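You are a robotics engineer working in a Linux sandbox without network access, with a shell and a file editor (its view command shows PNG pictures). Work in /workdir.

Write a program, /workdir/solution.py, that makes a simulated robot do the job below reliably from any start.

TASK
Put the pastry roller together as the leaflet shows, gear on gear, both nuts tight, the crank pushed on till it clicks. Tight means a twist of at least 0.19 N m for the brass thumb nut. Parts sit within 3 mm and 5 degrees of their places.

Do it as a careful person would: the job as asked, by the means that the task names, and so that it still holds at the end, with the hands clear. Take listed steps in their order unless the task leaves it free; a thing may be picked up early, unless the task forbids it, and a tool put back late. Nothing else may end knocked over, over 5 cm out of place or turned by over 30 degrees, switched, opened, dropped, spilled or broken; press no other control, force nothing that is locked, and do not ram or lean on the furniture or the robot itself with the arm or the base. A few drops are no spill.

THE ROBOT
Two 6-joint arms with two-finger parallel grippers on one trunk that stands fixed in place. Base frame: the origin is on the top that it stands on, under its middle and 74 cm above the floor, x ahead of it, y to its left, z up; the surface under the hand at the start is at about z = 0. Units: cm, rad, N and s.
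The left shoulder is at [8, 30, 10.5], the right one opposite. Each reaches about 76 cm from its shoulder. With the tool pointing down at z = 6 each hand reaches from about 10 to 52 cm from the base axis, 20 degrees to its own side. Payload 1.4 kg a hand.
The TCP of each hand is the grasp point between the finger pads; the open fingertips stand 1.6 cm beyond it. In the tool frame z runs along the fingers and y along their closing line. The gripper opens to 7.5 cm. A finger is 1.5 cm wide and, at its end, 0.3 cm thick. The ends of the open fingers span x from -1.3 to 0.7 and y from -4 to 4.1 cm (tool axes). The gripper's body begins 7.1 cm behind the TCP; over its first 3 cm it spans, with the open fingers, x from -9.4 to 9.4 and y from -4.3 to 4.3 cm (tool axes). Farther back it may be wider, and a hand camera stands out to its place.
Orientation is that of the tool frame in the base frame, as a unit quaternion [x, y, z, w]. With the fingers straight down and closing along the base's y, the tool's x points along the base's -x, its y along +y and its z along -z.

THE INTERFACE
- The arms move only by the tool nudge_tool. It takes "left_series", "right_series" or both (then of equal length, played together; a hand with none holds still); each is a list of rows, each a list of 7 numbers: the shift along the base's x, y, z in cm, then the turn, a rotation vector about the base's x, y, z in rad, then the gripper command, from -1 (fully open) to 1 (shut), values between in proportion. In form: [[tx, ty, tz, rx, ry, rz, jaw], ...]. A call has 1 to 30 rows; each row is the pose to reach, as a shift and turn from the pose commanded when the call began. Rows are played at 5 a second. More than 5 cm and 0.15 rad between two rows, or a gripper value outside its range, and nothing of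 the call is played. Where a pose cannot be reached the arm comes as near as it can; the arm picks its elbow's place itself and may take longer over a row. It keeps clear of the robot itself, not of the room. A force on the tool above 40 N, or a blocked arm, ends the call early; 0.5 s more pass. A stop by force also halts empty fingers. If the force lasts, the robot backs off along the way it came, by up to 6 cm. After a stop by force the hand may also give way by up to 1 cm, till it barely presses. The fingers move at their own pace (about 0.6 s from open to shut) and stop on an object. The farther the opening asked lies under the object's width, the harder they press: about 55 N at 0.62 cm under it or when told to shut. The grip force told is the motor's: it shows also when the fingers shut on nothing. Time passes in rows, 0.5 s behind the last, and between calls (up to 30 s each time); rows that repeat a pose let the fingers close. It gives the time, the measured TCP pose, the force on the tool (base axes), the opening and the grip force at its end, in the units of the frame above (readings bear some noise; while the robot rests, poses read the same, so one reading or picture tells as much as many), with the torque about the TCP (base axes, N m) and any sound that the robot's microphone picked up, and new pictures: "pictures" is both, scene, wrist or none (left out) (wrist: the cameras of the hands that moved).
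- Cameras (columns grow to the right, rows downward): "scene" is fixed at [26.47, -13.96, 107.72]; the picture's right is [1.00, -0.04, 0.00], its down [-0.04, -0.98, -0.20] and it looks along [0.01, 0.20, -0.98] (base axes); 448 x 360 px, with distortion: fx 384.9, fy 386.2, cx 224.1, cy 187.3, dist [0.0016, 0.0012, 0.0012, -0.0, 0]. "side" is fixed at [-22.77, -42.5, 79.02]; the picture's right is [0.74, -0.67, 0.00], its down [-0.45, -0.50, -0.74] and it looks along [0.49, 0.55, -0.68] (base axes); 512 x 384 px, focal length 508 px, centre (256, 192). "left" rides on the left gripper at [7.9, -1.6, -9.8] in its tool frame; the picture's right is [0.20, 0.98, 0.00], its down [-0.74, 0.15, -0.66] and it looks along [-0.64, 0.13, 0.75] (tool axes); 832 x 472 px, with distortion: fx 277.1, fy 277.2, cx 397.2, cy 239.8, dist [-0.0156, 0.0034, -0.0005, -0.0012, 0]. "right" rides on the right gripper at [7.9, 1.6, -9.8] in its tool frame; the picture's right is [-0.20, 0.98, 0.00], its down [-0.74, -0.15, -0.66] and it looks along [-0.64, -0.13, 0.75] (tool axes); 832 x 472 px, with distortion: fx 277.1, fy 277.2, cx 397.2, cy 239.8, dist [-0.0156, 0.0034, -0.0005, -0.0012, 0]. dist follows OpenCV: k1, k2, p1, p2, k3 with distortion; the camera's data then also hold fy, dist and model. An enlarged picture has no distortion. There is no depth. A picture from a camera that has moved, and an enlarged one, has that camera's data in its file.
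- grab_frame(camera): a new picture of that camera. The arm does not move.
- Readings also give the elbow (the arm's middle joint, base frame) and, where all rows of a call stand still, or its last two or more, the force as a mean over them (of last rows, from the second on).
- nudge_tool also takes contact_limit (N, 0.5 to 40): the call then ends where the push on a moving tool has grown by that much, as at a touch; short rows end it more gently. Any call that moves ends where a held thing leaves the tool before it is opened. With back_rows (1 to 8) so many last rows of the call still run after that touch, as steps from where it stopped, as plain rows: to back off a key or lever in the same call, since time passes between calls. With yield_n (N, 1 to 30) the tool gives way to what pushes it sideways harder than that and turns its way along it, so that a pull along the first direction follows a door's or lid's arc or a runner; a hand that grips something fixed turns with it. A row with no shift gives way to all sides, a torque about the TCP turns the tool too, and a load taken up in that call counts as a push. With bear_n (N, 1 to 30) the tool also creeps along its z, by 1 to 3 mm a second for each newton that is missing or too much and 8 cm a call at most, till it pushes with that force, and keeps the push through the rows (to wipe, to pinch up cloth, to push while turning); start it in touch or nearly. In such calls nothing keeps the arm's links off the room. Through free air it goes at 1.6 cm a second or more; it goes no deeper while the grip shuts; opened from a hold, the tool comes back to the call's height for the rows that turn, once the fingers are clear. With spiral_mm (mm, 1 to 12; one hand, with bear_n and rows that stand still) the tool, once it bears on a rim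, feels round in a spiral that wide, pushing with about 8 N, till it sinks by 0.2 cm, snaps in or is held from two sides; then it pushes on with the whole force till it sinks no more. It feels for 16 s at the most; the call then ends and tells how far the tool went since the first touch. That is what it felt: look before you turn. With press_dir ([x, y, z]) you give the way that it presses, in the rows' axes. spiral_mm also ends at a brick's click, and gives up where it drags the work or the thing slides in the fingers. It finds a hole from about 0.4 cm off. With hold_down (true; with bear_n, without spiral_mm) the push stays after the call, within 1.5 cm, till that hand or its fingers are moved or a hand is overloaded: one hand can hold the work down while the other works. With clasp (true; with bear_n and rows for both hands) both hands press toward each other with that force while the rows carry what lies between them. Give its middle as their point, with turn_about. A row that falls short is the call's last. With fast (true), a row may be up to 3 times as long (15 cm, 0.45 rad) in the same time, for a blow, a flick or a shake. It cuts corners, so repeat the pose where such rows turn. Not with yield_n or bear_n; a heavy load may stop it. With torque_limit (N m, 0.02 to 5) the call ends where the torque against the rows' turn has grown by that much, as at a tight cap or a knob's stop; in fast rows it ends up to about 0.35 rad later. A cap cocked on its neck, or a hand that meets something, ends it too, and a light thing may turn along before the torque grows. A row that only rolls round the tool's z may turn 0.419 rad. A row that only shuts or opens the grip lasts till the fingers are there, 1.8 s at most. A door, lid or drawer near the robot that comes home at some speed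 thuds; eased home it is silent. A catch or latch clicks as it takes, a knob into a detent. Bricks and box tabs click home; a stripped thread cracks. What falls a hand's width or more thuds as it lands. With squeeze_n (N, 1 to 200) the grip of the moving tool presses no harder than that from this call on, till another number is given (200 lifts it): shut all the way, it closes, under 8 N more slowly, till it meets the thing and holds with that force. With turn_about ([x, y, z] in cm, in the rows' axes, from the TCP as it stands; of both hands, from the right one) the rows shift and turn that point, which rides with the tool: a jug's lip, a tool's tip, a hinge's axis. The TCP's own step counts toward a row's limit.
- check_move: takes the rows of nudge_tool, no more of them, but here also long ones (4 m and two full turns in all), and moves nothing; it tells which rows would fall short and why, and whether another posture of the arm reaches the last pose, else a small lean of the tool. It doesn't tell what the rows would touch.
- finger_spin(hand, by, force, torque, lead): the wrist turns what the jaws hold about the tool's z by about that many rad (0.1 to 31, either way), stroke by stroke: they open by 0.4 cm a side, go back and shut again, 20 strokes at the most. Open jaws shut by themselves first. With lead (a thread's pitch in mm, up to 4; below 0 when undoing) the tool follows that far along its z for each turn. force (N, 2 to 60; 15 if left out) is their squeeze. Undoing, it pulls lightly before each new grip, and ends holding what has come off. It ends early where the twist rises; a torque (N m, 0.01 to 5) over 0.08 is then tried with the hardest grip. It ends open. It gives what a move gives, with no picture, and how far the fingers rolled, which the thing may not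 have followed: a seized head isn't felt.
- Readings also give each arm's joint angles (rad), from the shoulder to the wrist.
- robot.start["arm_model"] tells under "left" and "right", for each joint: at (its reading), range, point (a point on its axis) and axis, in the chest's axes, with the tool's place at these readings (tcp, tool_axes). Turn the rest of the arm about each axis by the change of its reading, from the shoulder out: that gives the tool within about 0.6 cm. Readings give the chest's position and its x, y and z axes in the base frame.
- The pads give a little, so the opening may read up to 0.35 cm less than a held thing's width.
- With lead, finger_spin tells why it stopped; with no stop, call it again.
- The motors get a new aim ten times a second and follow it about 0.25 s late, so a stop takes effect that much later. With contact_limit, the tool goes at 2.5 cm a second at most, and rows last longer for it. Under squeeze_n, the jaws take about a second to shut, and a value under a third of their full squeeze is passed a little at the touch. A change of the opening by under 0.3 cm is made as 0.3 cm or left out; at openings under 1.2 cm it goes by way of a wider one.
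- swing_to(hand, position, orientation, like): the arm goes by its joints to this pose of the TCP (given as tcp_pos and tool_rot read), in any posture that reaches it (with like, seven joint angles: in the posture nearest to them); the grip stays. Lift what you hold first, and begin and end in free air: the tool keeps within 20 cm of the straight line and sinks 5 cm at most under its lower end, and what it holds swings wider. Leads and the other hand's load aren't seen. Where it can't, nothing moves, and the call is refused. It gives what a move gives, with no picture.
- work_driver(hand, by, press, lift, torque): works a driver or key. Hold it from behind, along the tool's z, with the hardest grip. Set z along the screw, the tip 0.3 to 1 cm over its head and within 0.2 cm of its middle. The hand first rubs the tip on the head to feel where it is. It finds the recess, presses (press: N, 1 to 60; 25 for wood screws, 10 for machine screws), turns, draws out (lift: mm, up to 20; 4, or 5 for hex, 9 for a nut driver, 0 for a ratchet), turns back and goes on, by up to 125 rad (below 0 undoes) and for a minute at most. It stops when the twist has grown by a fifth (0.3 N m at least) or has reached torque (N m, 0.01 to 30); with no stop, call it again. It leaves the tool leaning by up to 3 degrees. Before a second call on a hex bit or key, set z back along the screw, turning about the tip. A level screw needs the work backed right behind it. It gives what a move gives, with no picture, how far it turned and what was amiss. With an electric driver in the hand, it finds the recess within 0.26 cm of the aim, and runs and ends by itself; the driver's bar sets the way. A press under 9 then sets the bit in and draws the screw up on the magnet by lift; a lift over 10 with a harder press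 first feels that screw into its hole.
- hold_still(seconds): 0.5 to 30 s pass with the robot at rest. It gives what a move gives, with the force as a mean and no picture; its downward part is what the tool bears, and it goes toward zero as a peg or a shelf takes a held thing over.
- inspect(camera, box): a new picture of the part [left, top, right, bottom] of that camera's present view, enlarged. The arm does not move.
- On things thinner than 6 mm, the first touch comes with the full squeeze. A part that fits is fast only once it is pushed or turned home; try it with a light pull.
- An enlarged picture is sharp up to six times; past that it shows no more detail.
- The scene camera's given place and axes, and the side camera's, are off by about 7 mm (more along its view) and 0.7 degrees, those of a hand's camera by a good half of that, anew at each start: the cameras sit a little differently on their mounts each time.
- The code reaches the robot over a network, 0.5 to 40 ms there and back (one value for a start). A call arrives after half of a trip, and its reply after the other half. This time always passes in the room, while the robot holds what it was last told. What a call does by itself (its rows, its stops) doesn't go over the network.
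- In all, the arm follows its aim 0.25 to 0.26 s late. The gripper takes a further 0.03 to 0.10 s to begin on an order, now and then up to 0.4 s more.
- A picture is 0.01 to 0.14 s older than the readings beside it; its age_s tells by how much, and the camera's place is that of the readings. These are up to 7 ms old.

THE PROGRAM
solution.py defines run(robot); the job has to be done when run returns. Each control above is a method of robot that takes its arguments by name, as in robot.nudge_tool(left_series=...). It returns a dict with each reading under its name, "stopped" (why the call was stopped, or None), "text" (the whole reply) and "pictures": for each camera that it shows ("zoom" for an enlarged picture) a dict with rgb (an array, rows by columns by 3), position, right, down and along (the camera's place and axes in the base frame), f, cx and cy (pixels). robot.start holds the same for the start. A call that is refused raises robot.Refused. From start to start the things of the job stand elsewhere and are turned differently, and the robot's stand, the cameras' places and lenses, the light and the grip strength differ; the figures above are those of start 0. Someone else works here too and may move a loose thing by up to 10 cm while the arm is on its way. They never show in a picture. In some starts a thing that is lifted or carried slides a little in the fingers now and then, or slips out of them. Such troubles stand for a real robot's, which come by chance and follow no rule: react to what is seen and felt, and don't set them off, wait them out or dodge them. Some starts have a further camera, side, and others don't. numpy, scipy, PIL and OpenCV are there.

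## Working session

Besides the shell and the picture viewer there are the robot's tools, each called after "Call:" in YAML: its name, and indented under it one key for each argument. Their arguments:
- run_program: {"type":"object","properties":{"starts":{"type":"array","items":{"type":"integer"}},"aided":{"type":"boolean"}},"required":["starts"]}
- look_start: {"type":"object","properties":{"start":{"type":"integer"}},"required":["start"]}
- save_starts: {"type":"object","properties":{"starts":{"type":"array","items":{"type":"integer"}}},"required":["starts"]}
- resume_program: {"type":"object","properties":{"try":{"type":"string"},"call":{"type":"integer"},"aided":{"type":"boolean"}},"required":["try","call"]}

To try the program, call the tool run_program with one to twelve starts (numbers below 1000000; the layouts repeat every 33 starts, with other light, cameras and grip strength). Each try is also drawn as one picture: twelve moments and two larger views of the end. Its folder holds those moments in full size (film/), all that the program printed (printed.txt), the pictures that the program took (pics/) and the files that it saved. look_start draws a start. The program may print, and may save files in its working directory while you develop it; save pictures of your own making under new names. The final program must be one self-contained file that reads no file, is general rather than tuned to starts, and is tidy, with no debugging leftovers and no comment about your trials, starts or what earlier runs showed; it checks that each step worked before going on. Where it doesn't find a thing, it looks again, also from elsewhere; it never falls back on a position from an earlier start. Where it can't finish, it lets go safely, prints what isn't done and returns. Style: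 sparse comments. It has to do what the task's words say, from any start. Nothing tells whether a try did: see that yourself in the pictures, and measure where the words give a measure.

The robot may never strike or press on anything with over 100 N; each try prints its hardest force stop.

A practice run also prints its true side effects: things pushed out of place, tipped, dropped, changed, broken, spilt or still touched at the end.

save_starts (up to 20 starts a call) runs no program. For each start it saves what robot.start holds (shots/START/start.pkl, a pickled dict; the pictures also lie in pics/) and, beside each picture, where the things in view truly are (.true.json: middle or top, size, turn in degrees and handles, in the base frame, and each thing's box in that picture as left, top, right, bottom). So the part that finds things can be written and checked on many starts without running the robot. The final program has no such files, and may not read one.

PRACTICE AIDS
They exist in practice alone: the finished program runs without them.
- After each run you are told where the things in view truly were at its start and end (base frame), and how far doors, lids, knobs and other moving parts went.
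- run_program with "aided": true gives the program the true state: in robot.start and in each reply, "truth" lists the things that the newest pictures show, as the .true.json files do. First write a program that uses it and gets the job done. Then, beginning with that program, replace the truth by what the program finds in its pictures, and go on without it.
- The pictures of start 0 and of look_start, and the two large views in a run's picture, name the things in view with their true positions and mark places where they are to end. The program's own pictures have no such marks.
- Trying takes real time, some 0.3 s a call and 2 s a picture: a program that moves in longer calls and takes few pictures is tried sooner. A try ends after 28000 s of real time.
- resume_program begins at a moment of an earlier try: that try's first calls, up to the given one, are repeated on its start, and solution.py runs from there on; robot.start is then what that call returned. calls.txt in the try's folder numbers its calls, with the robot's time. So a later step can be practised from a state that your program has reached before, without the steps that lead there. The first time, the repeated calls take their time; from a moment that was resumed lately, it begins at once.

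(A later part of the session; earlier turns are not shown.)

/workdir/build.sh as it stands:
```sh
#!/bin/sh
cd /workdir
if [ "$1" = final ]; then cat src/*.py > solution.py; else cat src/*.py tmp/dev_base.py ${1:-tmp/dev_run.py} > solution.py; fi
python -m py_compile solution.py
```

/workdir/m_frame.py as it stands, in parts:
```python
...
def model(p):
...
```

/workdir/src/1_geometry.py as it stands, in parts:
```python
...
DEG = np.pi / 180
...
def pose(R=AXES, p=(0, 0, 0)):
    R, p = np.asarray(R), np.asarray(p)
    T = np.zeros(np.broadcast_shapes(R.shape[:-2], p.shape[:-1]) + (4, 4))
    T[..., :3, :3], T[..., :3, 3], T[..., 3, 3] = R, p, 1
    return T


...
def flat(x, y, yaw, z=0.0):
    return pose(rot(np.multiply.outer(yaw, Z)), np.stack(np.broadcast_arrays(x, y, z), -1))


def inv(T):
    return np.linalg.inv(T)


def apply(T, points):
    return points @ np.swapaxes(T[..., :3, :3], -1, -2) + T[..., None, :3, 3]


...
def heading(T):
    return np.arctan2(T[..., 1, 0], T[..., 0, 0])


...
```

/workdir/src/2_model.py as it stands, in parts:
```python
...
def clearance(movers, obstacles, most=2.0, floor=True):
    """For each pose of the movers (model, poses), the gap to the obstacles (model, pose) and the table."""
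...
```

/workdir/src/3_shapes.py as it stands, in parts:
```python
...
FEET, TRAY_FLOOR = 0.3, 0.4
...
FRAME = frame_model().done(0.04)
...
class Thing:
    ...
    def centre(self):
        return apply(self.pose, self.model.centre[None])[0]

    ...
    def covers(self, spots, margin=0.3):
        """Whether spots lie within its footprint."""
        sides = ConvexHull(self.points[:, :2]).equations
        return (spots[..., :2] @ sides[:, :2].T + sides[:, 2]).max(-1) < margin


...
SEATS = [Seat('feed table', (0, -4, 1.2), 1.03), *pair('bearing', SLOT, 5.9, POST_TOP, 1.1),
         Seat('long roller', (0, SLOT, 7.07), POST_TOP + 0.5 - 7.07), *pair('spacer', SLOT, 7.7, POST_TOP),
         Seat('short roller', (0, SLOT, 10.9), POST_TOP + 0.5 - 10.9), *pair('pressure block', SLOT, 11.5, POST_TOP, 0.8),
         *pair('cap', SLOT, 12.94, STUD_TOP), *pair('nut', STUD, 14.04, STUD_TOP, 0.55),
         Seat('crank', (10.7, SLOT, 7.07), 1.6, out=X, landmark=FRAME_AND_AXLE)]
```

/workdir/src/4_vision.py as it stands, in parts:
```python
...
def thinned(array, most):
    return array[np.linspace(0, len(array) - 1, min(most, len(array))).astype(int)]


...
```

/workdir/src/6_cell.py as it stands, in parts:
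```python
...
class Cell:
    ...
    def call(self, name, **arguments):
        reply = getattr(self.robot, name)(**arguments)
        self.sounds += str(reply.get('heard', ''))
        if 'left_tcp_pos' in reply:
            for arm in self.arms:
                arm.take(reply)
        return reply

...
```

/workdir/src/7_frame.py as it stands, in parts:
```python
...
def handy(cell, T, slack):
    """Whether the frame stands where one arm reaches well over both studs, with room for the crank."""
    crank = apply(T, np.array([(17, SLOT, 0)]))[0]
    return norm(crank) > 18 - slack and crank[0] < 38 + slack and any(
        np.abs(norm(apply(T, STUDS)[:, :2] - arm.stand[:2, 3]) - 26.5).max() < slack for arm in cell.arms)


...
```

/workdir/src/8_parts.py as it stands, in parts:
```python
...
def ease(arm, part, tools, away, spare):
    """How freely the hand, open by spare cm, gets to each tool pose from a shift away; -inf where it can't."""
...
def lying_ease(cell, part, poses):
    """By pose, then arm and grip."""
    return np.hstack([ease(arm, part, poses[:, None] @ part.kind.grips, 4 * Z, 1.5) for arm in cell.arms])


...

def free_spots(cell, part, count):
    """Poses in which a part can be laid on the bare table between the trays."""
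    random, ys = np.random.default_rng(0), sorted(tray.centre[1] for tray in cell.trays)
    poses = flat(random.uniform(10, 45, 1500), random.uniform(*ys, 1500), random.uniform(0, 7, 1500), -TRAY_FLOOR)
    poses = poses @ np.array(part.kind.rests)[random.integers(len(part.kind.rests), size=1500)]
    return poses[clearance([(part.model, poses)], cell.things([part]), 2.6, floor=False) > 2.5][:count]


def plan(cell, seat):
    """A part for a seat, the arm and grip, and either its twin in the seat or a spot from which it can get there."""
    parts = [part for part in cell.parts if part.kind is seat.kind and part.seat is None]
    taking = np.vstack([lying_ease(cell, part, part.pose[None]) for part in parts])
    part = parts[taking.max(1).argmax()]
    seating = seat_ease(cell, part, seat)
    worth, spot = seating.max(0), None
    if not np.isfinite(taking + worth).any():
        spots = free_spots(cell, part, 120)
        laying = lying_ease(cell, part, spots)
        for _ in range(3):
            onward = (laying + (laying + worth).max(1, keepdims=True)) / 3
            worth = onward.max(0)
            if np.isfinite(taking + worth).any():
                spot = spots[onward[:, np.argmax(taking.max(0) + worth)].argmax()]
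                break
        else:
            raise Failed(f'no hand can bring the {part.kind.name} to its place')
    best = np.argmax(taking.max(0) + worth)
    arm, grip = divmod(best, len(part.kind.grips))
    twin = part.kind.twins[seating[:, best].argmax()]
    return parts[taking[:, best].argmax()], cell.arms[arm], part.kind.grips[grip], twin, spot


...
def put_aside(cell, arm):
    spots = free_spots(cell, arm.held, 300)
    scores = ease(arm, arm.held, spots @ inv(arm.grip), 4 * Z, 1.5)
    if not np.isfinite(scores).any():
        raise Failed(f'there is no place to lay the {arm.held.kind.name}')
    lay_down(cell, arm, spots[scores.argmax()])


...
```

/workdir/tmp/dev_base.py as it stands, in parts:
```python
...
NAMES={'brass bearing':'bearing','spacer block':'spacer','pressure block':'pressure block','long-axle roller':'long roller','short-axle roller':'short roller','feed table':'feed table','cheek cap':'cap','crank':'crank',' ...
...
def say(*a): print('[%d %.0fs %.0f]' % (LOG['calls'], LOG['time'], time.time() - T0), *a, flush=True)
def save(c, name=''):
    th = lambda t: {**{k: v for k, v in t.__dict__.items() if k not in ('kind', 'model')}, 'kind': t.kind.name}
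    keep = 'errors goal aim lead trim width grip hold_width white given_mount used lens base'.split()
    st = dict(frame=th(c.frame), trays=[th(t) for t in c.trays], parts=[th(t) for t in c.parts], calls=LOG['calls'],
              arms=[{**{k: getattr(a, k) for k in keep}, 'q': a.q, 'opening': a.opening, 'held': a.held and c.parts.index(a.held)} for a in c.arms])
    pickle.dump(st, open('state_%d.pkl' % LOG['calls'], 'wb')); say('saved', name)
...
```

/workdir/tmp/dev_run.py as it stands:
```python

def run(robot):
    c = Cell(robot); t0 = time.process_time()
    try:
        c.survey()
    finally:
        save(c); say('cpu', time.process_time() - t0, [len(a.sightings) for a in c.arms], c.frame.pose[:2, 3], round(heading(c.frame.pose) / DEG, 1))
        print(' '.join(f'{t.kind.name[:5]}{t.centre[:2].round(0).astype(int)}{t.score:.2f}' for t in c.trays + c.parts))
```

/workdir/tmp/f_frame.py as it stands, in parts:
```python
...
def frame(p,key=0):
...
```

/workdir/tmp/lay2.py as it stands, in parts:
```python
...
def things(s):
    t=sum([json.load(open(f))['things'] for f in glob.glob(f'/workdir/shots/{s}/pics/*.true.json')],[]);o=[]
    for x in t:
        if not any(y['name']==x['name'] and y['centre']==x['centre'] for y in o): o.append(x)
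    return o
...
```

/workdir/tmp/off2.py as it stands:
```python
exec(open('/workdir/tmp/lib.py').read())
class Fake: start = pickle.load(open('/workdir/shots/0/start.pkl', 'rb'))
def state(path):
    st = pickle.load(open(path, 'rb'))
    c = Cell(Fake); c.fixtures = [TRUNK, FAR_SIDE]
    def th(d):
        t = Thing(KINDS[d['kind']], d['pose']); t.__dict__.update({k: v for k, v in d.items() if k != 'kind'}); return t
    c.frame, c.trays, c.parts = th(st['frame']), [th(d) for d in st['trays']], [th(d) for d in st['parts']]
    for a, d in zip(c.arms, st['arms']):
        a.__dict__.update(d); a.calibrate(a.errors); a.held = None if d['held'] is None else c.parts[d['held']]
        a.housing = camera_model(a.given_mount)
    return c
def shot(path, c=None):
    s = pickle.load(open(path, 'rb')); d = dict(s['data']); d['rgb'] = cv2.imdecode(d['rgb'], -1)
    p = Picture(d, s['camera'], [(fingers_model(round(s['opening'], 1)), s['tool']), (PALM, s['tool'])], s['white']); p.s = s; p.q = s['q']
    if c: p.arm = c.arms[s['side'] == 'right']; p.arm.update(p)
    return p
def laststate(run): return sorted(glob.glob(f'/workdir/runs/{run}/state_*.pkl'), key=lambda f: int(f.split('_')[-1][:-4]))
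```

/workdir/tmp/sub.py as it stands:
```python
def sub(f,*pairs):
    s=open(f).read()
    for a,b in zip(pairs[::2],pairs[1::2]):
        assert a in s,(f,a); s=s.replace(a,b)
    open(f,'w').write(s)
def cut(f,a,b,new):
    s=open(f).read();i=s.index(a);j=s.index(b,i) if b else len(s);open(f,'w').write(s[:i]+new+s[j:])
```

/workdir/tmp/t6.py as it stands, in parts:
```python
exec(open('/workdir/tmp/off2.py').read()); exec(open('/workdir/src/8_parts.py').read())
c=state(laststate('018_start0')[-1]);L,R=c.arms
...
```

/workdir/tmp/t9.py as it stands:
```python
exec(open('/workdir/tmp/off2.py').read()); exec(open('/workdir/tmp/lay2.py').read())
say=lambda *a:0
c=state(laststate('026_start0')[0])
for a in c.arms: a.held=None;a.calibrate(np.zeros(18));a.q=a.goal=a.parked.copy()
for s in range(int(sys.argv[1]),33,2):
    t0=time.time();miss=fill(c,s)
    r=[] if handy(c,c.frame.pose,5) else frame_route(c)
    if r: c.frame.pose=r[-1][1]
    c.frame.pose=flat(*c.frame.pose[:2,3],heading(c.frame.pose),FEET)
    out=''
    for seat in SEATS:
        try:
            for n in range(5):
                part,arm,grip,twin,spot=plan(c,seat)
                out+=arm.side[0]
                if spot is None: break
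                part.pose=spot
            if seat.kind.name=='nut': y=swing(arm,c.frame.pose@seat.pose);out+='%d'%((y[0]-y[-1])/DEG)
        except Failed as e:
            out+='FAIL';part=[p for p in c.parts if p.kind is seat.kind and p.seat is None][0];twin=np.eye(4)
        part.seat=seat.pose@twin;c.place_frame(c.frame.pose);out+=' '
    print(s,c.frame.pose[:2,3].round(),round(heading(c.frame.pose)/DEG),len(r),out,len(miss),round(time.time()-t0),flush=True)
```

```bash
cd /workdir && cat > tmp/e1.py <<'E'
exec(open('/workdir/tmp/sub.py').read())
f='src/8_parts.py'
cut(f,"def free_spots","def plan",'''def free_spots(cell, part, count):
    """Poses in which a part can be laid in a tray or on the table between the trays, and a bonus for room."""
    random, (right, left) = np.random.default_rng(0), sorted(tray.centre[1] for tray in cell.trays)
    poses = flat(*random.uniform((10, right - 12, 0), (45, left + 12, 2 * np.pi), (6000, 3)).T)
    poses = poses @ np.array(part.kind.rests)[random.integers(len(part.kind.rests), size=len(poses))]
    points = apply(poses, thinned(part.model.points, 150))
    in_tray = np.any([tray.covers(points, -1.8).all(1) for tray in cell.trays], 0)
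    on_table = ~np.any([tray.covers(points, 1.5).any(1) for tray in cell.trays], 0)
    on_table &= (poses[:, 1, 3] > right) & (poses[:, 1, 3] < left)
    poses[on_table, 2, 3] -= TRAY_FLOOR
    poses = poses[in_tray | on_table][:6 * count]
    room = clearance([(part.model, poses)], cell.things([part, *cell.trays]), 3, floor=False)
    return poses[room > 1.2][:count], 0.2 * room[room > 1.2][:count, None]


''')
sub(f,"""        spots = free_spots(cell, part, 120)
        laying = lying_ease(cell, part, spots)
""","""        spots, bonus = free_spots(cell, part, 200)
        laying = lying_ease(cell, part, spots) + bonus
""","""    spots = free_spots(cell, arm.held, 300)
    scores = ease(arm, arm.held, spots @ inv(arm.grip), 4 * Z, 1.5)
""","""    spots, bonus = free_spots(cell, arm.held, 400)
    scores = ease(arm, arm.held, spots @ inv(arm.grip), 4 * Z, 1.5) + bonus[:, 0]
""")
sub('tmp/t9.py',"    c.frame.pose=flat(*c.frame.pose[:2,3],heading(c.frame.pose),FEET)\n","""    for _ in range(50):
        e=np.random.normal(size=3)*[1,1,5*DEG]*float(sys.argv[2]);T=flat(*(c.frame.pose[:2,3]+e[:2]),heading(c.frame.pose)+e[2],FEET)
        if handy(c,T,5) and clearance([(FRAME,T[None])],c.things([c.frame]),2,False)[0]>.3: break
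    c.frame.pose=T
""")
E
python tmp/e1.py; export OMP_NUM_THREADS=1; for k in 0 1.5; do (python tmp/t9.py 0 $k > tmp/f0.log 2>&1 &  python tmp/t9.py 1 $k > tmp/f1.log 2>&1; wait); sort -n tmp/f0.log tmp/f1.log; done
```

```text
0 [30. 11.] 61 26 r l l l l ll l l ll l l l168 l172 rl  0 7
1 [20.  4.] 14 17 r l l r l ll r l lr l l l167 l167 r  0 4
2 [28.  9.] 47 0 r l l r l ll l l ll l l l168 l167 r  0 4
3 [22.  6.] 48 17 r l l r l ll r l ll l l l167 l167 r  0 5
4 [26.  8.] 27 27 r l l l l ll l l ll l l l167 l167 r  0 5
5 [ 25. -23.] -56 3 r r r r r r r r r r lr r172 r172 r  0 3
6 [34. 20.] 61 8 r l l l l l l l l l l l171 l172 rl  0 3
7 [ 32. -20.] 117 7 r r r r r r r r r r lr r168 r168 r  0 3
8 [29. 12.] 46 10 r l l l l ll l l ll l l l172 l172 r  0 4
9 [27.  9.] 57 15 r l l r l ll rr l ll l l l168 l167 r  0 7
10 [24.  7.] 22 11 r l l r l ll l l ll l l l163 l171 r  0 4
11 [17.  3.] 7 18 r l l r l ll r l lr l l l167 l167 r  0 4
12 [ 31. -19.] 113 8 r r r r r r r r lr r r r168 r168 r  0 3
13 [27.  9.] 31 11 r l l l l ll l l ll l l l167 l167 r  0 4
14 [25.  8.] 29 19 r l l l l ll l l ll l l l167 l171 r  1 5
15 [ 26. -21.] -54 3 r r r r r r r r r r lr r172 r168 r  0 3
16 [29.  9.] 39 6 r l l l l ll l l ll l l l171 l168 r  0 5
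17 [24.  9.] 33 11 r l l l l ll r l ll l l l164 l172 r  0 5
18 [ 34. -20.] 123 4 r r r r r r r r r r r r171 r171 r  0 1
19 [28. 10.] 36 14 r l l l l ll l l ll l l l167 l168 r  0 5
20 [ 20. -14.] -22 7 r r r r r r r r r r r r167 r167 r  0 1
21 [27. 11.] 61 20 r l l l l ll l l ll l l l171 l167 r  0 6
22 [26.  9.] 58 7 r l l rl l ll l l ll l l l171 l167 r  0 6
23 [29.  9.] 44 7 r l l l l ll l l ll l l l168 l168 r  0 5
24 [29. 11.] 65 22 r l l rl l ll l l ll l l l167 l167 rl  0 10
25 [20.  5.] 19 23 r l l r l ll l l ll l l l167 l168 r  0 5
26 [31. 11.] 67 0 r l l rl l ll l l ll l l l164 l171 rl  0 8
27 [ 25. -19.] -52 3 r r r r r r r r r r r r172 r172 r  0 1
28 [30. 10.] 59 29 r l l rl l ll l l ll l l l168 l172 rl  0 9
29 [ 25. -19.] -58 4 r r r r r r r r r r lr r172 r171 r  0 3
30 [28. 11.] 60 10 r l l rr l ll l l ll l l l168 l167 r  0 6
31 [27. 10.] 60 6 r l l rl l ll l l ll l l l171 l163 r  0 6
32 [27.  9.] 27 5 r l l r l ll l l ll l l l167 l171 r  0 4
0 [32. 11.] 57 26 r l l l l ll l l ll l l l172 l168 rl  0 6
1 [20.  5.] 22 17 r l l r l ll r l ll l l l168 l172 r  0 4
2 [27. 11.] 57 0 r l l r l ll l l ll l l l172 l168 r  0 4
3 [23.  8.] 37 17 r l l r l ll r l ll l l l172 l171 r  0 5
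4 [27.  8.] 27 27 r l l l l ll l l ll l l l171 l167 r  0 5
5 [ 25. -23.] -54 3 r r r r r r r r r r lr r168 r168 r  0 3
6 [32. 19.] 64 8 r l l l l l l l l l l l168 l172 rl  0 3
7 [ 31. -22.] 114 7 r r r r r r r r r r lr r168 r164 r  0 3
8 [27. 11.] 63 10 r l l ll l ll l l ll l l l171 l167 r  0 6
9 [26.  8.] 56 15 r l l r l ll r l ll l l l167 l167 r  0 5
10 [23.  7.] 21 11 r l l r l ll l l ll l l l167 l167 r  0 4
11 [18.  2.] 15 18 r l l r l ll r l lr l l l171 l168 r  0 4
12 [ 33. -17.] 99 8 r r r r r r r r lr r r r167 r167 r  0 3
13 [26.  8.] 24 11 r l l l l ll l l ll l l l167 l168 r  0 4
14 [25.  8.] 34 19 r l l l l ll l l ll l l l168 l172 r  1 4
15 [ 26. -24.] -51 3 r r r r r r r r r r lr r167 r171 r  0 3
16 [29.  8.] 48 6 r l l l l ll l l ll l l l168 l171 r  0 4
17 [24.  8.] 22 11 r l l l l ll r l ll l l l163 l171 r  0 4
18 [ 34. -19.] 121 4 r r r r r r r r r r r r168 r167 r  0 1
19 [27.  9.] 39 14 r l l l l ll l l ll l l l172 l172 r  0 4
20 [ 20. -14.] -13 7 r r r r r r r r r r r r164 r168 r  0 1
21 [25. 11.] 59 20 r l l l l ll l l ll l l l171 l163 r  0 5
22 [29.  9.] 61 7 r l l rl l ll l l ll l l l164 l167 r  0 6
23 [29. 10.] 49 7 r l l l l ll l l ll l l l172 l171 r  0 4
24 [30.  9.] 57 22 r l l l l ll l l ll l l l168 l172 r  0 5
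25 [20.  3.] 17 23 r l l r l ll l l lr l l l167 l168 r  0 4
26 [31. 11.] 60 0 r l l l l ll l l ll l l l172 l168 rl  0 5
27 [ 25. -20.] -51 3 r r r r r r r r r r r r172 r172 r  0 1
28 [30.  9.] 65 29 r l l rl l ll rl l ll l l l167 l171 rl  0 12
29 [ 23. -21.] -53 4 r r r r r r r r r r lr r168 r168 r  0 3
30 [28. 12.] 55 10 r l l l l ll l l ll l l l172 l171 r  0 4
31 [28. 10.] 63 6 r l l rl l ll l l ll l l l167 l167 r  0 6
32 [24.  8.] 37 5 r l l r l ll l l ll l l l168 l171 r  0 4
```

```bash
cd /workdir && cat > tmp/x1.py <<'E'

_mount, _recover, _move_frame = mount, recover, move_frame
def truth_all(c):
    t = c.call('grab_frame', camera='scene').get('truth') or []
    t = t if isinstance(t, list) else t['things']
    print('   ALL', '; '.join(f"{x['name'][-9:]} {x['centre']} y{x['yaw']:.0f} t{x.get('tilt')}" for x in t if x['name'] in NAMES))
def move_frame(cell):
    say('survey', [len(a.sightings) for a in cell.arms], cell.frame.pose[:2, 3], round(heading(cell.frame.pose) / DEG, 1)); save(cell, 'survey')
    _move_frame(cell)
def mount(cell, seat):
    save(cell, 'SEAT %d' % SEATS.index(seat))
    _mount(cell, seat)
def recover(cell):
    truth_all(cell); save(cell, 'mishap'); _recover(cell)
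E
./build.sh tmp/x1.py
```

```text
(no output)
```

Call:
run_program:
  starts: [1,5,22]
  aided: true

```text
start 1: the program ran to its end; ended at 646 s after 240 calls; force stops 0; side effects: none; picture: runs/027_start1/film.png
truly, at the start (base frame, cm): dough roller frame middle [36.3, 10.4, 7.8], turned -46.0 degrees; brass bearing middle [23.3, 44.5, 1.3], turned -91.0 degrees; brass bearing middle [30.1, 44.3, 1.3], turned -91.0 degrees; spacer block middle [23.2, 38.1, 2.3], turned -91.0 degrees; spacer block middle [30.0, 37.9, 2.3], turned -91.0 degrees; pressure block middle [23.0, 31.7, 1.1], turned -91.0 degrees; pressure block middle [29.8, 31.5, 1.1], turned -91.0 degrees; long-axle roller middle [31.6, -21.5, 2.3], turned 179.0 degrees; short-axle roller middle [24.6, -20.4, 2.3], turned -179.0 degrees; feed table middle [42.0, -18.2, 4.2], turned -48.0 degrees; cheek cap middle [40.8, 44.2, 1.0], turned -91.0 degrees; cheek cap middle [40.7, 38.5, 1.0], turned -91.0 degrees; crank middle [41.4, -28.9, 1.5], turned 1.0 degrees; brass thumb nut middle [37.0, 31.7, 1.2], turned -91.0 degrees; brass thumb nut middle [43.5, 31.6, 1.2], turned -91.0 degrees; grey tray middle [33.7, 37.8, 0.6], turned -91.0 degrees
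truly, at the end (base frame, cm): dough roller frame middle [22.8, 3.4, 7.8], turned 19.0 degrees; brass bearing middle [23.3, 44.5, 1.3], turned -91.0 degrees; brass bearing middle [30.1, 44.3, 1.3], turned -91.0 degrees; spacer block middle [23.2, 38.1, 2.3], turned -91.0 degrees; spacer block middle [30.0, 37.9, 2.3], turned -91.0 degrees; pressure block middle [23.0, 31.7, 1.1], turned -91.0 degrees; pressure block middle [29.8, 31.5, 1.1], turned -91.0 degrees; long-axle roller middle [31.6, -21.5, 2.3], turned -179.0 degrees; short-axle roller middle [24.6, -20.4, 2.3], turned -179.0 degrees; feed table middle [11.0, -11.0, 3.8], turned 118.0 degrees; cheek cap middle [40.8, 44.2, 1.0], turned -91.0 degrees; cheek cap middle [40.7, 38.5, 1.0], turned -91.0 degrees; crank middle [41.4, -28.9, 1.5], turned 1.0 degrees; brass thumb nut middle [37.0, 31.7, 1.2], turned -91.0 degrees; brass thumb nut middle [43.5, 31.6, 1.2], turned -91.0 degrees; yellow t-shirt middle [21.2, -50.0, 2.2], its own corners (two of the hem, then the upper outer ends) [[16.1, -52.3, 0.3], [21.6, -49.4, 0.2], [24.4, -56.2, 0.1], [16.8, -38.5, 0.2]], the middle of its top edge [25.7, -46.5, 0.2], 22% lying open
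.6, 1.2] y-91 t0
[196 512s 570] saved mishap
[203 536s 604] see_frame 0.6114268887005413 [ 0.03 -0.04 -0.3   0.01  0.   -0.  ]
[205 550s 622]     learn [0.02 0.17 0.19] [  7.39  -5.12  11.53  -5.83 -10.63   9.06] [0. 0. 0. 0. 0. 0.]
[206 550s 623] see_held 0.1 0.55 [-0.01  0.02  0.01  0.33  0.06  0.14]
[206 550s 623] see_held 0.5 0.55 [-0.01  0.02  0.01  0.33  0.06  0.14]
[207 556s 631] laid [-0.1  -0.05  0.33]
[209 558s 633] FETCH feed table left [ 0.17 -0.    7.28] [-0.17  0.   -0.98] [  0.   0. 180.] False
[213 569s 643] confirm feed table 0.21 0.45 [-0.04  0.2  -0.3   0.   -0.    0.02]
Mishap: the feed table is not where it was.
   ALL ler frame [22.8, 3.4, 7.8] y19 t0; s bearing [23.3, 44.5, 1.3] y-91 t0; s bearing [30.1, 44.3, 1.3] y-91 t0; cer block [23.2, 38.1, 2.3] y-91 t0; cer block [30.0, 37.9, 2.3] y-91 t0; ure block [23.0, 31.7, 1.1] y-91 t0; ure block [29.8, 31.5, 1.1] y-91 t0; le roller [31.6, -21.5, 2.3] y-179 t90; le roller [24.6, -20.4, 2.3] y-179 t90; eed table [13.5, -15.6, 3.8] y119 t0; cheek cap [40.8, 44.2, 1.0] y-91 t0; cheek cap [40.7, 38.5, 1.0] y-91 t0; crank [41.4, -28.9, 1.5] y1 t90; thumb nut [37.0, 31.7, 1.2] y-91 t0; thumb nut [43.5, 31.6, 1.2] y-91 t0
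[214 569s 644] saved mishap
[219 581s 655] see_frame 0.6136944103076927 [ 0.02 -0.02  0.06  0.   -0.    0.  ]
[226 606s 677] found feed table [ 13.01 -15.5    3.68] 0.7930340783143799
[226 606s 677] FETCH feed table right [-0.17  0.    7.28] [ 0.17  0.   -0.98] [0. 0. 0.] False
[228 612s 684] confirm feed table 0.57 0.75 [ 0.11 -0.12  0.01 -0.   -0.01  0.  ]
[229 617s 687]     learn [-0.21 -0.1   0.22] [ -9.96  12.35   1.68  -9.3    2.62 -13.36] [0. 0. 0. 0. 0. 0.]
[230 620s 690]     learn [-0.11  0.03  0.09] [-5.96  6.97 -0.37 -0.33  0.45 -9.61] [ -7.97   9.88   1.35  -7.44   2.1  -10.69]
[231 622s 692] gripped 4.16 [-0.01 -0.01  0.08]
[232 622s 692] see_held 0.15 0.48 [-0.01  0.03  0.12  0.04 -0.28  0.19]
[232 622s 692] see_held 0.5 0.27 [ 0.88  0.11 -0.52  0.66 -9.64  0.01]
Mishap: there is no free way.
Stopped: the feed table could not be mounted. Not done: feed table, bearing, bearing, long roller, spacer, spacer, short roller, pressure block, pressure block, cap, cap, nut, nut, crank.
[234 630s 706]     learn [-0.23 -0.04  0.13] [ -9.44   4.44   1.91  -4.14   1.08 -14.34] [0. 0. 0. 0. 0. 0.]
[235 630s 707] see_held 0.1 0.51 [-0.01 -0.02  0.01 -0.08  0.02 -0.07]
[235 630s 707] see_held 0.5 0.51 [-0.01 -0.02  0.01 -0.08  0.02 -0.07]
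[236 635s 714] laid [-0.08 -0.07  0.3 ]

start 5: the program ran to its end; ended at 481 s after 173 calls; force stops 0; side effects: none; picture: runs/027_start5/film.png
truly, at the start (base frame, cm): dough roller frame middle [27.8, -20.5, 7.8], turned -38.0 degrees; brass bearing middle [23.8, 14.4, 1.3], turned -92.0 degrees; brass bearing middle [30.6, 14.1, 1.3], turned -92.0 degrees; spacer block middle [23.5, 8.0, 2.3], turned -92.0 degrees; spacer block middle [30.3, 7.7, 2.3], turned -92.0 degrees; pressure block middle [23.2, 1.6, 1.1], turned -92.0 degrees; pressure block middle [30.0, 1.4, 1.1], turned -92.0 degrees; long-axle roller middle [31.4, -52.0, 2.3], turned -176.0 degrees; short-axle roller middle [24.3, -51.3, 2.3], turned -177.0 degrees; feed table middle [41.5, -45.9, 4.2], turned -86.0 degrees; cheek cap middle [41.3, 13.9, 1.0], turned -92.0 degrees; cheek cap middle [41.0, 8.1, 1.0], turned -92.0 degrees; crank middle [41.6, -58.9, 1.5], turned 4.0 degrees; brass thumb nut middle [37.2, 1.4, 1.2], turned -92.0 degrees; brass thumb nut middle [43.7, 1.2, 1.2], turned -92.0 degrees; roller leaflet middle [60.2, -19.4, 13.3], turned -90.0 degrees
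truly, at the end (base frame, cm): dough roller frame middle [26.4, -23.5, 7.8], turned -56.0 degrees; brass bearing middle [23.8, 14.4, 1.3], turned -92.0 degrees; brass bearing middle [30.6, 14.1, 1.3], turned -92.0 degrees; spacer block middle [23.5, 8.0, 2.3], turned -92.0 degrees; spacer block middle [30.3, 7.7, 2.3], turned -92.0 degrees; pressure block middle [23.2, 1.6, 1.1], turned -92.0 degrees; pressure block middle [30.0, 1.4, 1.1], turned -92.0 degrees; long-axle roller middle [31.4, -52.0, 2.3], turned -176.0 degrees; short-axle roller middle [24.3, -51.3, 2.3], turned -177.0 degrees; feed table middle [41.5, -45.9, 4.2], turned -86.0 degrees; cheek cap middle [41.3, 13.9, 1.0], turned -92.0 degrees; cheek cap middle [41.0, 8.1, 1.0], turned -92.0 degrees; crank middle [41.6, -58.9, 1.5], turned 4.0 degrees; brass thumb nut middle [37.2, 1.4, 1.2], turned -92.0 degrees; brass thumb nut middle [43.7, 1.2, 1.2], turned -92.0 degrees; cream tray middle [33.4, -51.9, 0.6], turned -86.0 degrees
nut [37.2, 1.4, 1.2] y-92 t0; thumb nut [43.7, 1.2, 1.2] y-92 t0
[137 395s 389] saved mishap
[143 407s 401] see_frame 0.5731805320611048 [-0.13 -0.08 -0.11 -0.01  0.    0.  ]
[148 421s 415] confirm short roller 0.31 0.88 [ 0.45  0.46  0.15 -0.   -0.01  0.  ]
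[148 421s 416] found feed table [ 28.33 -46.54   3.46] 0.6966567546848734
[148 421s 416] FETCH feed table right [ 0.17 -0.    7.28] [-0.17  0.   -0.98] [  0.   0. 180.] False
[151 430s 423] confirm feed table 0.32 0.81 [-0.03  0.16 -0.24  0.    0.01 -0.01]
[152 435s 427]     learn [ 0.11 -0.14  0.09] [ 3.47  4.7  -1.43  8.61 -4.51  9.99] [0. 0. 0. 0. 0. 0.]
[153 438s 430]     learn [ 0.05 -0.05 -0.  ] [ 0.64  0.23 -0.29  2.77 -0.54 -0.48] [ 2.78  3.76 -1.15  6.89 -3.61  7.99]
[154 439s 431] gripped 0.0 [ 0.02 -0.06 -0.  ]
Mishap: the fingers did not close on the feed table.
   ALL ler frame [26.4, -23.5, 7.8] y-56 t0; s bearing [23.8, 14.4, 1.3] y-92 t0; s bearing [30.6, 14.1, 1.3] y-92 t0; cer block [23.5, 8.0, 2.3] y-92 t0; cer block [30.3, 7.7, 2.3] y-92 t0; ure block [23.2, 1.6, 1.1] y-92 t0; ure block [30.0, 1.4, 1.1] y-92 t0; le roller [31.4, -52.0, 2.3] y-176 t90; le roller [24.3, -51.3, 2.3] y-177 t90; eed table [41.5, -45.9, 4.2] y-86 t0; cheek cap [41.3, 13.9, 1.0] y-92 t0; cheek cap [41.0, 8.1, 1.0] y-92 t0; crank [41.6, -58.9, 1.5] y4 t90; thumb nut [37.2, 1.4, 1.2] y-92 t0; thumb nut [43.7, 1.2, 1.2] y-92 t0
[156 441s 432] saved mishap
[162 453s 443] see_frame 0.5538327861450989 [ 0.11 -0.03 -0.08 -0.01  0.   -0.  ]
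[167 466s 454] confirm long roller 0.46 0.88 [-0.11  0.06  0.11  0.    0.   -0.  ]
[167 466s 454] confirm short roller 0.42 0.92 [-0.11 -0.23  0.2   0.   -0.   -0.01]
[167 466s 456] found feed table [ 28.85 -44.61   4.  ] 0.7427518293726918
[167 466s 456] FETCH feed table right [ 0.17 -0.    7.28] [-0.17  0.   -0.98] [  0.   0. 180.] False
[169 470s 460] confirm feed table 0.33 0.81 [-0.47  0.79  0.2   0.   -0.   -0.05]
[170 474s 463]     learn [ 0.19 -0.24  0.09] [ 4.77 -2.75  6.39  5.34 -4.01  9.9 ] [0. 0. 0. 0. 0. 0.]
[171 478s 466]     learn [ 0.01 -0.04  0.06] [-0.72  0.52  2.07 -0.89  1.76  4.09] [ 3.82 -2.2   5.11  4.27 -3.21  7.92]
[172 479s 467] gripped 0.0 [ 0.03 -0.04  0.06]
Mishap: the fingers did not close on the feed table.
Stopped: the feed table could not be mounted. Not done: feed table, bearing, bearing, long roller, spacer, spacer, short roller, pressure block, pressure block, cap, cap, nut, nut, crank.
The right hand stays where it is: there is no free way.

start 22: the program ran to its end; ended at 984 s after 360 calls; force stops 0; side effects: none; picture: runs/027_start22/film.png
truly, at the start (base frame, cm): dough roller frame middle [29.4, 7.3, 7.8], turned 100.0 degrees; brass bearing middle [23.1, 43.3, 1.3], turned -87.0 degrees; brass bearing middle [29.9, 43.6, 1.3], turned -87.0 degrees; spacer block middle [23.4, 36.9, 2.3], turned -87.0 degrees; spacer block middle [30.2, 37.2, 2.3], turned -87.0 degrees; pressure block middle [23.8, 30.5, 1.1], turned -87.0 degrees; pressure block middle [30.6, 30.8, 1.1], turned -87.0 degrees; long-axle roller middle [31.3, -19.9, 2.3], turned 180.0 degrees; short-axle roller middle [24.3, -18.7, 2.3], turned -179.0 degrees; feed table middle [40.8, -11.3, 4.2], turned 162.0 degrees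; cheek cap middle [40.6, 44.4, 1.0], turned -87.0 degrees; cheek cap middle [40.9, 38.6, 1.0], turned -87.0 degrees; crank middle [41.0, -27.4, 1.5], turned 0.0 degrees; brass thumb nut middle [37.7, 31.6, 1.2], turned -87.0 degrees; brass thumb nut middle [44.2, 31.9, 1.2], turned -87.0 degrees; grey tray middle [33.9, 37.4, 0.6], turned -87.0 degrees
truly, at the end (base frame, cm): dough roller frame middle [28.1, 9.2, 7.8], turned 59.0 degrees; brass bearing middle [23.1, 43.3, 1.3], turned -87.0 degrees; brass bearing middle [30.9, 43.9, 1.3], turned -164.0 degrees; spacer block middle [23.4, 36.9, 2.3], turned -87.0 degrees; spacer block middle [30.2, 37.2, 2.3], turned -87.0 degrees; pressure block middle [23.8, 30.5, 1.1], turned -87.0 degrees; pressure block middle [30.6, 30.8, 1.1], turned -87.0 degrees; long-axle roller middle [31.3, -19.9, 2.3], turned -179.0 degrees; short-axle roller middle [24.3, -18.7, 2.3], turned -180.0 degrees; feed table middle [31.5, 7.1, 5.3], turned -121.0 degrees; cheek cap middle [40.6, 44.4, 1.0], turned -87.0 degrees; cheek cap middle [40.9, 38.6, 1.0], turned -87.0 degrees; crank middle [41.0, -27.4, 1.5], turned 0.0 degrees; brass thumb nut middle [37.7, 31.6, 1.2], turned -87.0 degrees; brass thumb nut middle [44.2, 31.9, 1.2], turned -87.0 degrees; yellow t-shirt middle [21.2, -50.0, 2.2], its own corners (two of the hem, then the upper outer ends) [[16.1, -52.3, 0.3], [21.6, -49.4, 0.2], [24.4, -56.2, 0.1], [16.8, -38.5, 0.2]], the middle of its top edge [25.7, -46.5, 0.2], 22% lying open
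 -40.    40.   -36.81  -6.7  -22.05]
[332 908s 1087]     learn [ 0.07 -0.17 -0.05] [ 0.16 -5.3   4.1   2.99  1.83 -1.39] [-14.44 -40.    40.   -38.6   -7.47 -20.48]
[332 908s 1087] before [-0.11 -0.15  7.25]
[333 910s 1089] after [-0.22 -0.13  7.17]
[334 913s 1093] after [-0.22 -0.13  7.18]
[335 916s 1097] after [-0.22 -0.13  7.18]
[336 919s 1101] after [-0.29 -0.12  7.19]
[337 922s 1106] after [-0.43 -0.05  7.17]
[340 926s 1112] see_held 0.06333333333333332 0.73 [-0.   -0.02 -0.01 -0.22  0.09 -0.16]
[340 926s 1112] see_held 0.5 0.73 [-0.   -0.03 -0.02 -0.28  0.08 -0.16]
[340 926s 1112] see_frame 0.65 [ 0.05  0.11  0.15 -0.01 -0.14  0.12]
[340 926s 1112] lowest [-0.51 -0.36 -0.16  0.03  0.23  0.43  0.52  0.72  0.86  0.86] 0.4645620620456701
[341 930s 1117]     learn [ 0.03 -0.12  0.11] [ 2.24 -1.02  5.75 -0.48 -2.18  0.08] [-14.38 -40.    40.   -37.4   -6.74 -21.04]
[342 930s 1118] see_held 0.043333333333333335 0.75 [ 0.02  0.01  0.    0.13 -0.16  0.52]
[342 930s 1118] see_held 0.5 0.74 [ 0.02  0.01  0.    0.13 -0.13  0.53]
[342 930s 1118] see_frame 0.49 [ 0.02 -0.1  -0.18 -0.02  0.04  0.02]
[343 934s 1122]     learn [ 0.11 -0.1   0.11] [-0.57 -3.58  8.33 -1.99 -1.37 -0.44] [-12.59 -40.    40.   -37.79  -8.48 -20.97]
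[344 937s 1126]     learn [ 0.1  -0.22  0.18] [-1.58 -5.02 12.96 -2.59  4.59 -1.  ] [-13.04 -40.    40.   -39.38  -9.57 -21.33]
[345 940s 1130]     learn [ 0.14 -0.33  0.19] [ 3.12 -4.96 13.36  1.39 -3.13  2.23] [-13.84 -40.    40.   -40.    -7.28 -21.82]
[345 940s 1130] before [-0.21 -0.29  7.5 ]
[346 942s 1133] after [-0.16 -0.22  7.19]
[347 945s 1137] after [-0.18 -0.19  7.2 ]
[348 948s 1141] after [-0.22 -0.21  7.17]
[349 951s 1145] after [-0.24 -0.21  7.18]
[350 954s 1150] after [-0.29 -0.34  7.2 ]
[353 958s 1156] see_held 0.06333333333333332 0.8 [-0.02  0.    0.01 -0.16  0.22 -0.58]
[353 958s 1156] see_held 0.5 0.8 [-0.02  0.    0.01 -0.15  0.22 -0.58]
[353 958s 1156] see_frame 0.64 [-0.09  0.11  0.16  0.05  0.04 -0.17]
Mishap: the bearing did not go in.
Stopped: the bearing could not be mounted. Not done: bearing, bearing, long roller, spacer, spacer, short roller, pressure block, pressure block, cap, cap, nut, nut, crank.
[355 970s 1172]     learn [ 0.59 -0.56 -0.19] [ 34.42  40.02 -52.25  70.22  -9.63  37.05] [-12.59 -40.    40.   -39.44  -8.53 -20.93]
[356 970s 1172] see_held 0.1 0.67 [ 0.01 -0.03 -0.03 -0.67 -0.16  0.32]
[356 970s 1172] see_held 0.5 0.53 [-0.07  1.17  0.85 37.12 -0.11  0.29]
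[357 975s 1179] laid [ 0.27 -0.13  0.19]
```

```bash
cd /workdir; for d in runs/027*; do echo $d; grep -a "Mishap\|Stopped\|saved SEAT\|survey\|Error\|put together" $d/printed.txt | cut -c1-150; done
```

```text
runs/027_start1
[66 223s 221] survey [7, 7] [35.83 10.75] -45.3
[66 223s 221] saved survey
[129 332s 379] saved SEAT 0
Mishap: the feed table is not where it was.
Mishap: there is no free way.
Mishap: the hand did not get down to the feed table.
Mishap: there is no free way.
Mishap: the feed table is not where it was.
Mishap: there is no free way.
Stopped: the feed table could not be mounted. Not done: feed table, bearing, bearing, long roller, spacer, spacer, short roller, pressure block, press
runs/027_start22
[64 221s 224] survey [7, 7] [28.88  7.34] 100.5
[64 221s 224] saved survey
[113 341s 343] saved SEAT 0
[135 394s 410] saved SEAT 1
Mishap: the bearing stuck on its way in.
Mishap: the bearing stuck on its way in.
Mishap: the bearing stuck on its way in.
Mishap: the bearing stuck on its way in.
Mishap: the bearing stuck on its way in.
Mishap: the bearing did not go in.
Stopped: the bearing could not be mounted. Not done: bearing, bearing, long roller, spacer, spacer, short roller, pressure block, pressure block, cap,
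runs/027_start5
[74 252s 250] survey [7, 7] [ 28.93 -20.24] -37.8
[74 252s 250] saved survey
[90 290s 291] saved SEAT 0
Mishap: the feed table is not where it was.
Mishap: the feed table is not where it was.
Mishap: the feed table is not where it was.
Mishap: the feed table is not where it was.
Mishap: the fingers did not close on the feed table.
Mishap: the fingers did not close on the feed table.
Stopped: the feed table could not be mounted. Not done: feed table, bearing, bearing, long roller, spacer, spacer, short roller, pressure block, press
```

```bash
cd /workdir && grep -av "ALL\|    learn" runs/027_start1/printed.txt | cut -c1-190 | sed -n 1,75p; echo; grep -a ALL runs/027_start1/printed.txt | grep -ao "eed table[^;]*"
```

```text
[60 196s 183] found nut [36.41 32.14  1.29] 1.1182206976019473
[60 196s 183] found nut [42.88 32.01  1.32] 1.067601034292259
[60 196s 184] found cap [40.02 38.86  1.14] 1.0270322870854702
[60 196s 185] found cap [40.13 44.6   1.14] 0.9786327186879497
[60 196s 186] found pressure block [29.22 31.89  1.21] 0.7975827898232345
[60 196s 187] found pressure block [22.43 32.02  1.17] 0.7056293911768758
[60 196s 188] found spacer [29.34 38.26  2.38] 0.8355519770087918
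[60 196s 189] found spacer [22.55 38.4   2.34] 0.7777938964209219
[60 196s 190] found bearing [22.68 44.78  1.33] 0.5931488752265179
[60 196s 191] found bearing [29.47 44.64  1.36] 0.45616091395231806
[66 223s 217] found short roller [ 24.36 -20.5    1.82] 0.9218946676639596
[66 223s 219] found short roller [ 31.41 -20.38   1.92] 0.9020857091895952
[66 223s 220] found crank [ 40.99 -28.95   1.19] 0.8025304005947458
[66 223s 221] found feed table [ 29.31 -23.46   4.69] 0.7162619689316282
[66 223s 221] survey [7, 7] [35.83 10.75] -45.3
[66 223s 221] saved survey
[66 223s 222] route [2, 2, 2, 2, 1, 1, 1, 1, 1, 1, 2, 2, 2, 2, 2, 2, 2] [22.21  3.94] 20.668206284410076
[67 232s 229] frame grip left 18 17 [-8.7  2.   9.6] [-1.  0. -0.]
[70 240s 236] see_frame 0.5826395480669798 [ 0.01 -0.02 -0.03  0.    0.    0.  ]
[72 246s 241] down [-0.   -0.13  0.12]
[129 332s 379] see_frame 0.6448389523531526 [ 1.1  -0.09 -0.02  0.   -0.    0.  ]
[129 332s 379] frame [22.45  3.76] 19.491445992596336
[129 332s 379] saved SEAT 0
[129 332s 379] FETCH feed table right [-0.17  0.    7.28] [ 0.17  0.   -0.98] [0. 0. 0.] False
[132 342s 388] confirm feed table 0.12 0.72 [0.2  0.24 0.05 0.   0.   0.07]
Mishap: the feed table is not where it was.
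[133 342s 389] saved mishap
[140 363s 406] see_frame 0.5981585489977863 [-0.11 -0.18 -0.   -0.    0.   -0.  ]
[148 386s 426] confirm long roller 0.4 0.88 [-0.17 -0.34  0.41 -0.   -0.   -0.02]
[148 386s 426] confirm short roller 0.42 0.91 [-0.15 -0.45  0.34 -0.    0.   -0.01]
[148 386s 427] found feed table [ 41.22 -18.05   4.06] 0.8142505497803676
[148 386s 427] FETCH feed table right [ 2.67 -0.    7.28] [-0.17  0.   -0.98] [  0.   0. 180.] False
[150 390s 432] confirm feed table 0.39 0.83 [-0.46 -0.33 -0.18  0.01  0.    0.01]
[154 403s 442] gripped 4.16 [-0.01 -0.02 -0.  ]
[155 403s 443] see_held 0.15 0.41 [ 0.06  0.11 -0.02  0.64  0.01 -0.47]
[155 403s 443] see_held 0.5 0.41 [ 0.06  0.11 -0.02  0.64  0.   -0.47]
Mishap: there is no free way.
[157 405s 448] saved mishap
[163 421s 472] see_frame 0.5340081727327145 [-0.27  0.19 -0.23  0.01  0.   -0.  ]
[166 436s 493] see_held 0.1 0.54 [ 0.17 -0.19  0.14 -1.15 -0.36  0.42]
[166 436s 494] see_held 0.5 0.53 [ 0.17 -0.26  0.15 -1.72 -0.35  0.47]
[167 441s 501] laid [ 0.04 -0.21  0.6 ]
[169 444s 504] FETCH feed table right [ 0.17 -0.    7.28] [-0.17  0.   -0.98] [  0.   0. 180.] False
[172 450s 509] confirm feed table 0.5 0.78 [ 0.07 -0.15 -0.02 -0.01 -0.01  0.02]
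Mishap: the hand did not get down to the feed table.
[176 460s 519] saved mishap
[183 479s 535] see_frame 0.5580579836983992 [ 0.26 -0.04 -0.13  0.    0.01  0.  ]
[188 494s 550] found feed table [ 10.42 -11.53   3.44] 0.7746544184779453
[188 494s 550] FETCH feed table right [-0.17  0.    7.28] [ 0.17  0.   -0.98] [0. 0. 0.] False
[190 501s 555] confirm feed table 0.48 0.71 [ 0.31  0.08  0.33 -0.01  0.    0.  ]
[193 510s 563] gripped 4.16 [-0.    0.02  0.17]
[194 510s 564] see_held 0.15 0.47 [ 0.   -0.01  0.06 -0.34 -0.05 -0.49]
[194 510s 564] see_held 0.5 0.3 [ 0.95  0.1  -0.6   0.78 -7.64 -0.93]
Mishap: there is no free way.
[196 512s 570] saved mishap
[203 536s 604] see_frame 0.6114268887005413 [ 0.03 -0.04 -0.3   0.01  0.   -0.  ]
[206 550s 623] see_held 0.1 0.55 [-0.01  0.02  0.01  0.33  0.06  0.14]
[206 550s 623] see_held 0.5 0.55 [-0.01  0.02  0.01  0.33  0.06  0.14]
[207 556s 631] laid [-0.1  -0.05  0.33]
[209 558s 633] FETCH feed table left [ 0.17 -0.    7.28] [-0.17  0.   -0.98] [  0.   0. 180.] False
[213 569s 643] confirm feed table 0.21 0.45 [-0.04  0.2  -0.3   0.   -0.    0.02]
Mishap: the feed table is not where it was.
[214 569s 644] saved mishap
[219 581s 655] see_frame 0.6136944103076927 [ 0.02 -0.02  0.06  0.   -0.    0.  ]
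[226 606s 677] found feed table [ 13.01 -15.5    3.68] 0.7930340783143799
[226 606s 677] FETCH feed table right [-0.17  0.    7.28] [ 0.17  0.   -0.98] [0. 0. 0.] False
[228 612s 684] confirm feed table 0.57 0.75 [ 0.11 -0.12  0.01 -0.   -0.01  0.  ]
[231 622s 692] gripped 4.16 [-0.01 -0.01  0.08]
[232 622s 692] see_held 0.15 0.48 [-0.01  0.03  0.12  0.04 -0.28  0.19]
[232 622s 692] see_held 0.5 0.27 [ 0.88  0.11 -0.52  0.66 -9.64  0.01]
Mishap: there is no free way.
Stopped: the feed table could not be mounted. Not done: feed table, bearing, bearing, long roller, spacer, spacer, short roller, pressure block, pressure block, cap, cap, nut, nut, crank.
[235 630s 707] see_held 0.1 0.51 [-0.01 -0.02  0.01 -0.08  0.02 -0.07]
[235 630s 707] see_held 0.5 0.51 [-0.01 -0.02  0.01 -0.08  0.02 -0.07]
[236 635s 714] laid [-0.08 -0.07  0.3 ]

eed table [42.0, -18.2, 4.2] y-48 t0
eed table [41.8, -18.3, 7.2] y-48 t1
eed table [10.7, -11.5, 3.8] y127 t0
eed table [10.7, -11.5, 8.4] y128 t1
eed table [13.5, -15.6, 3.8] y119 t0
```

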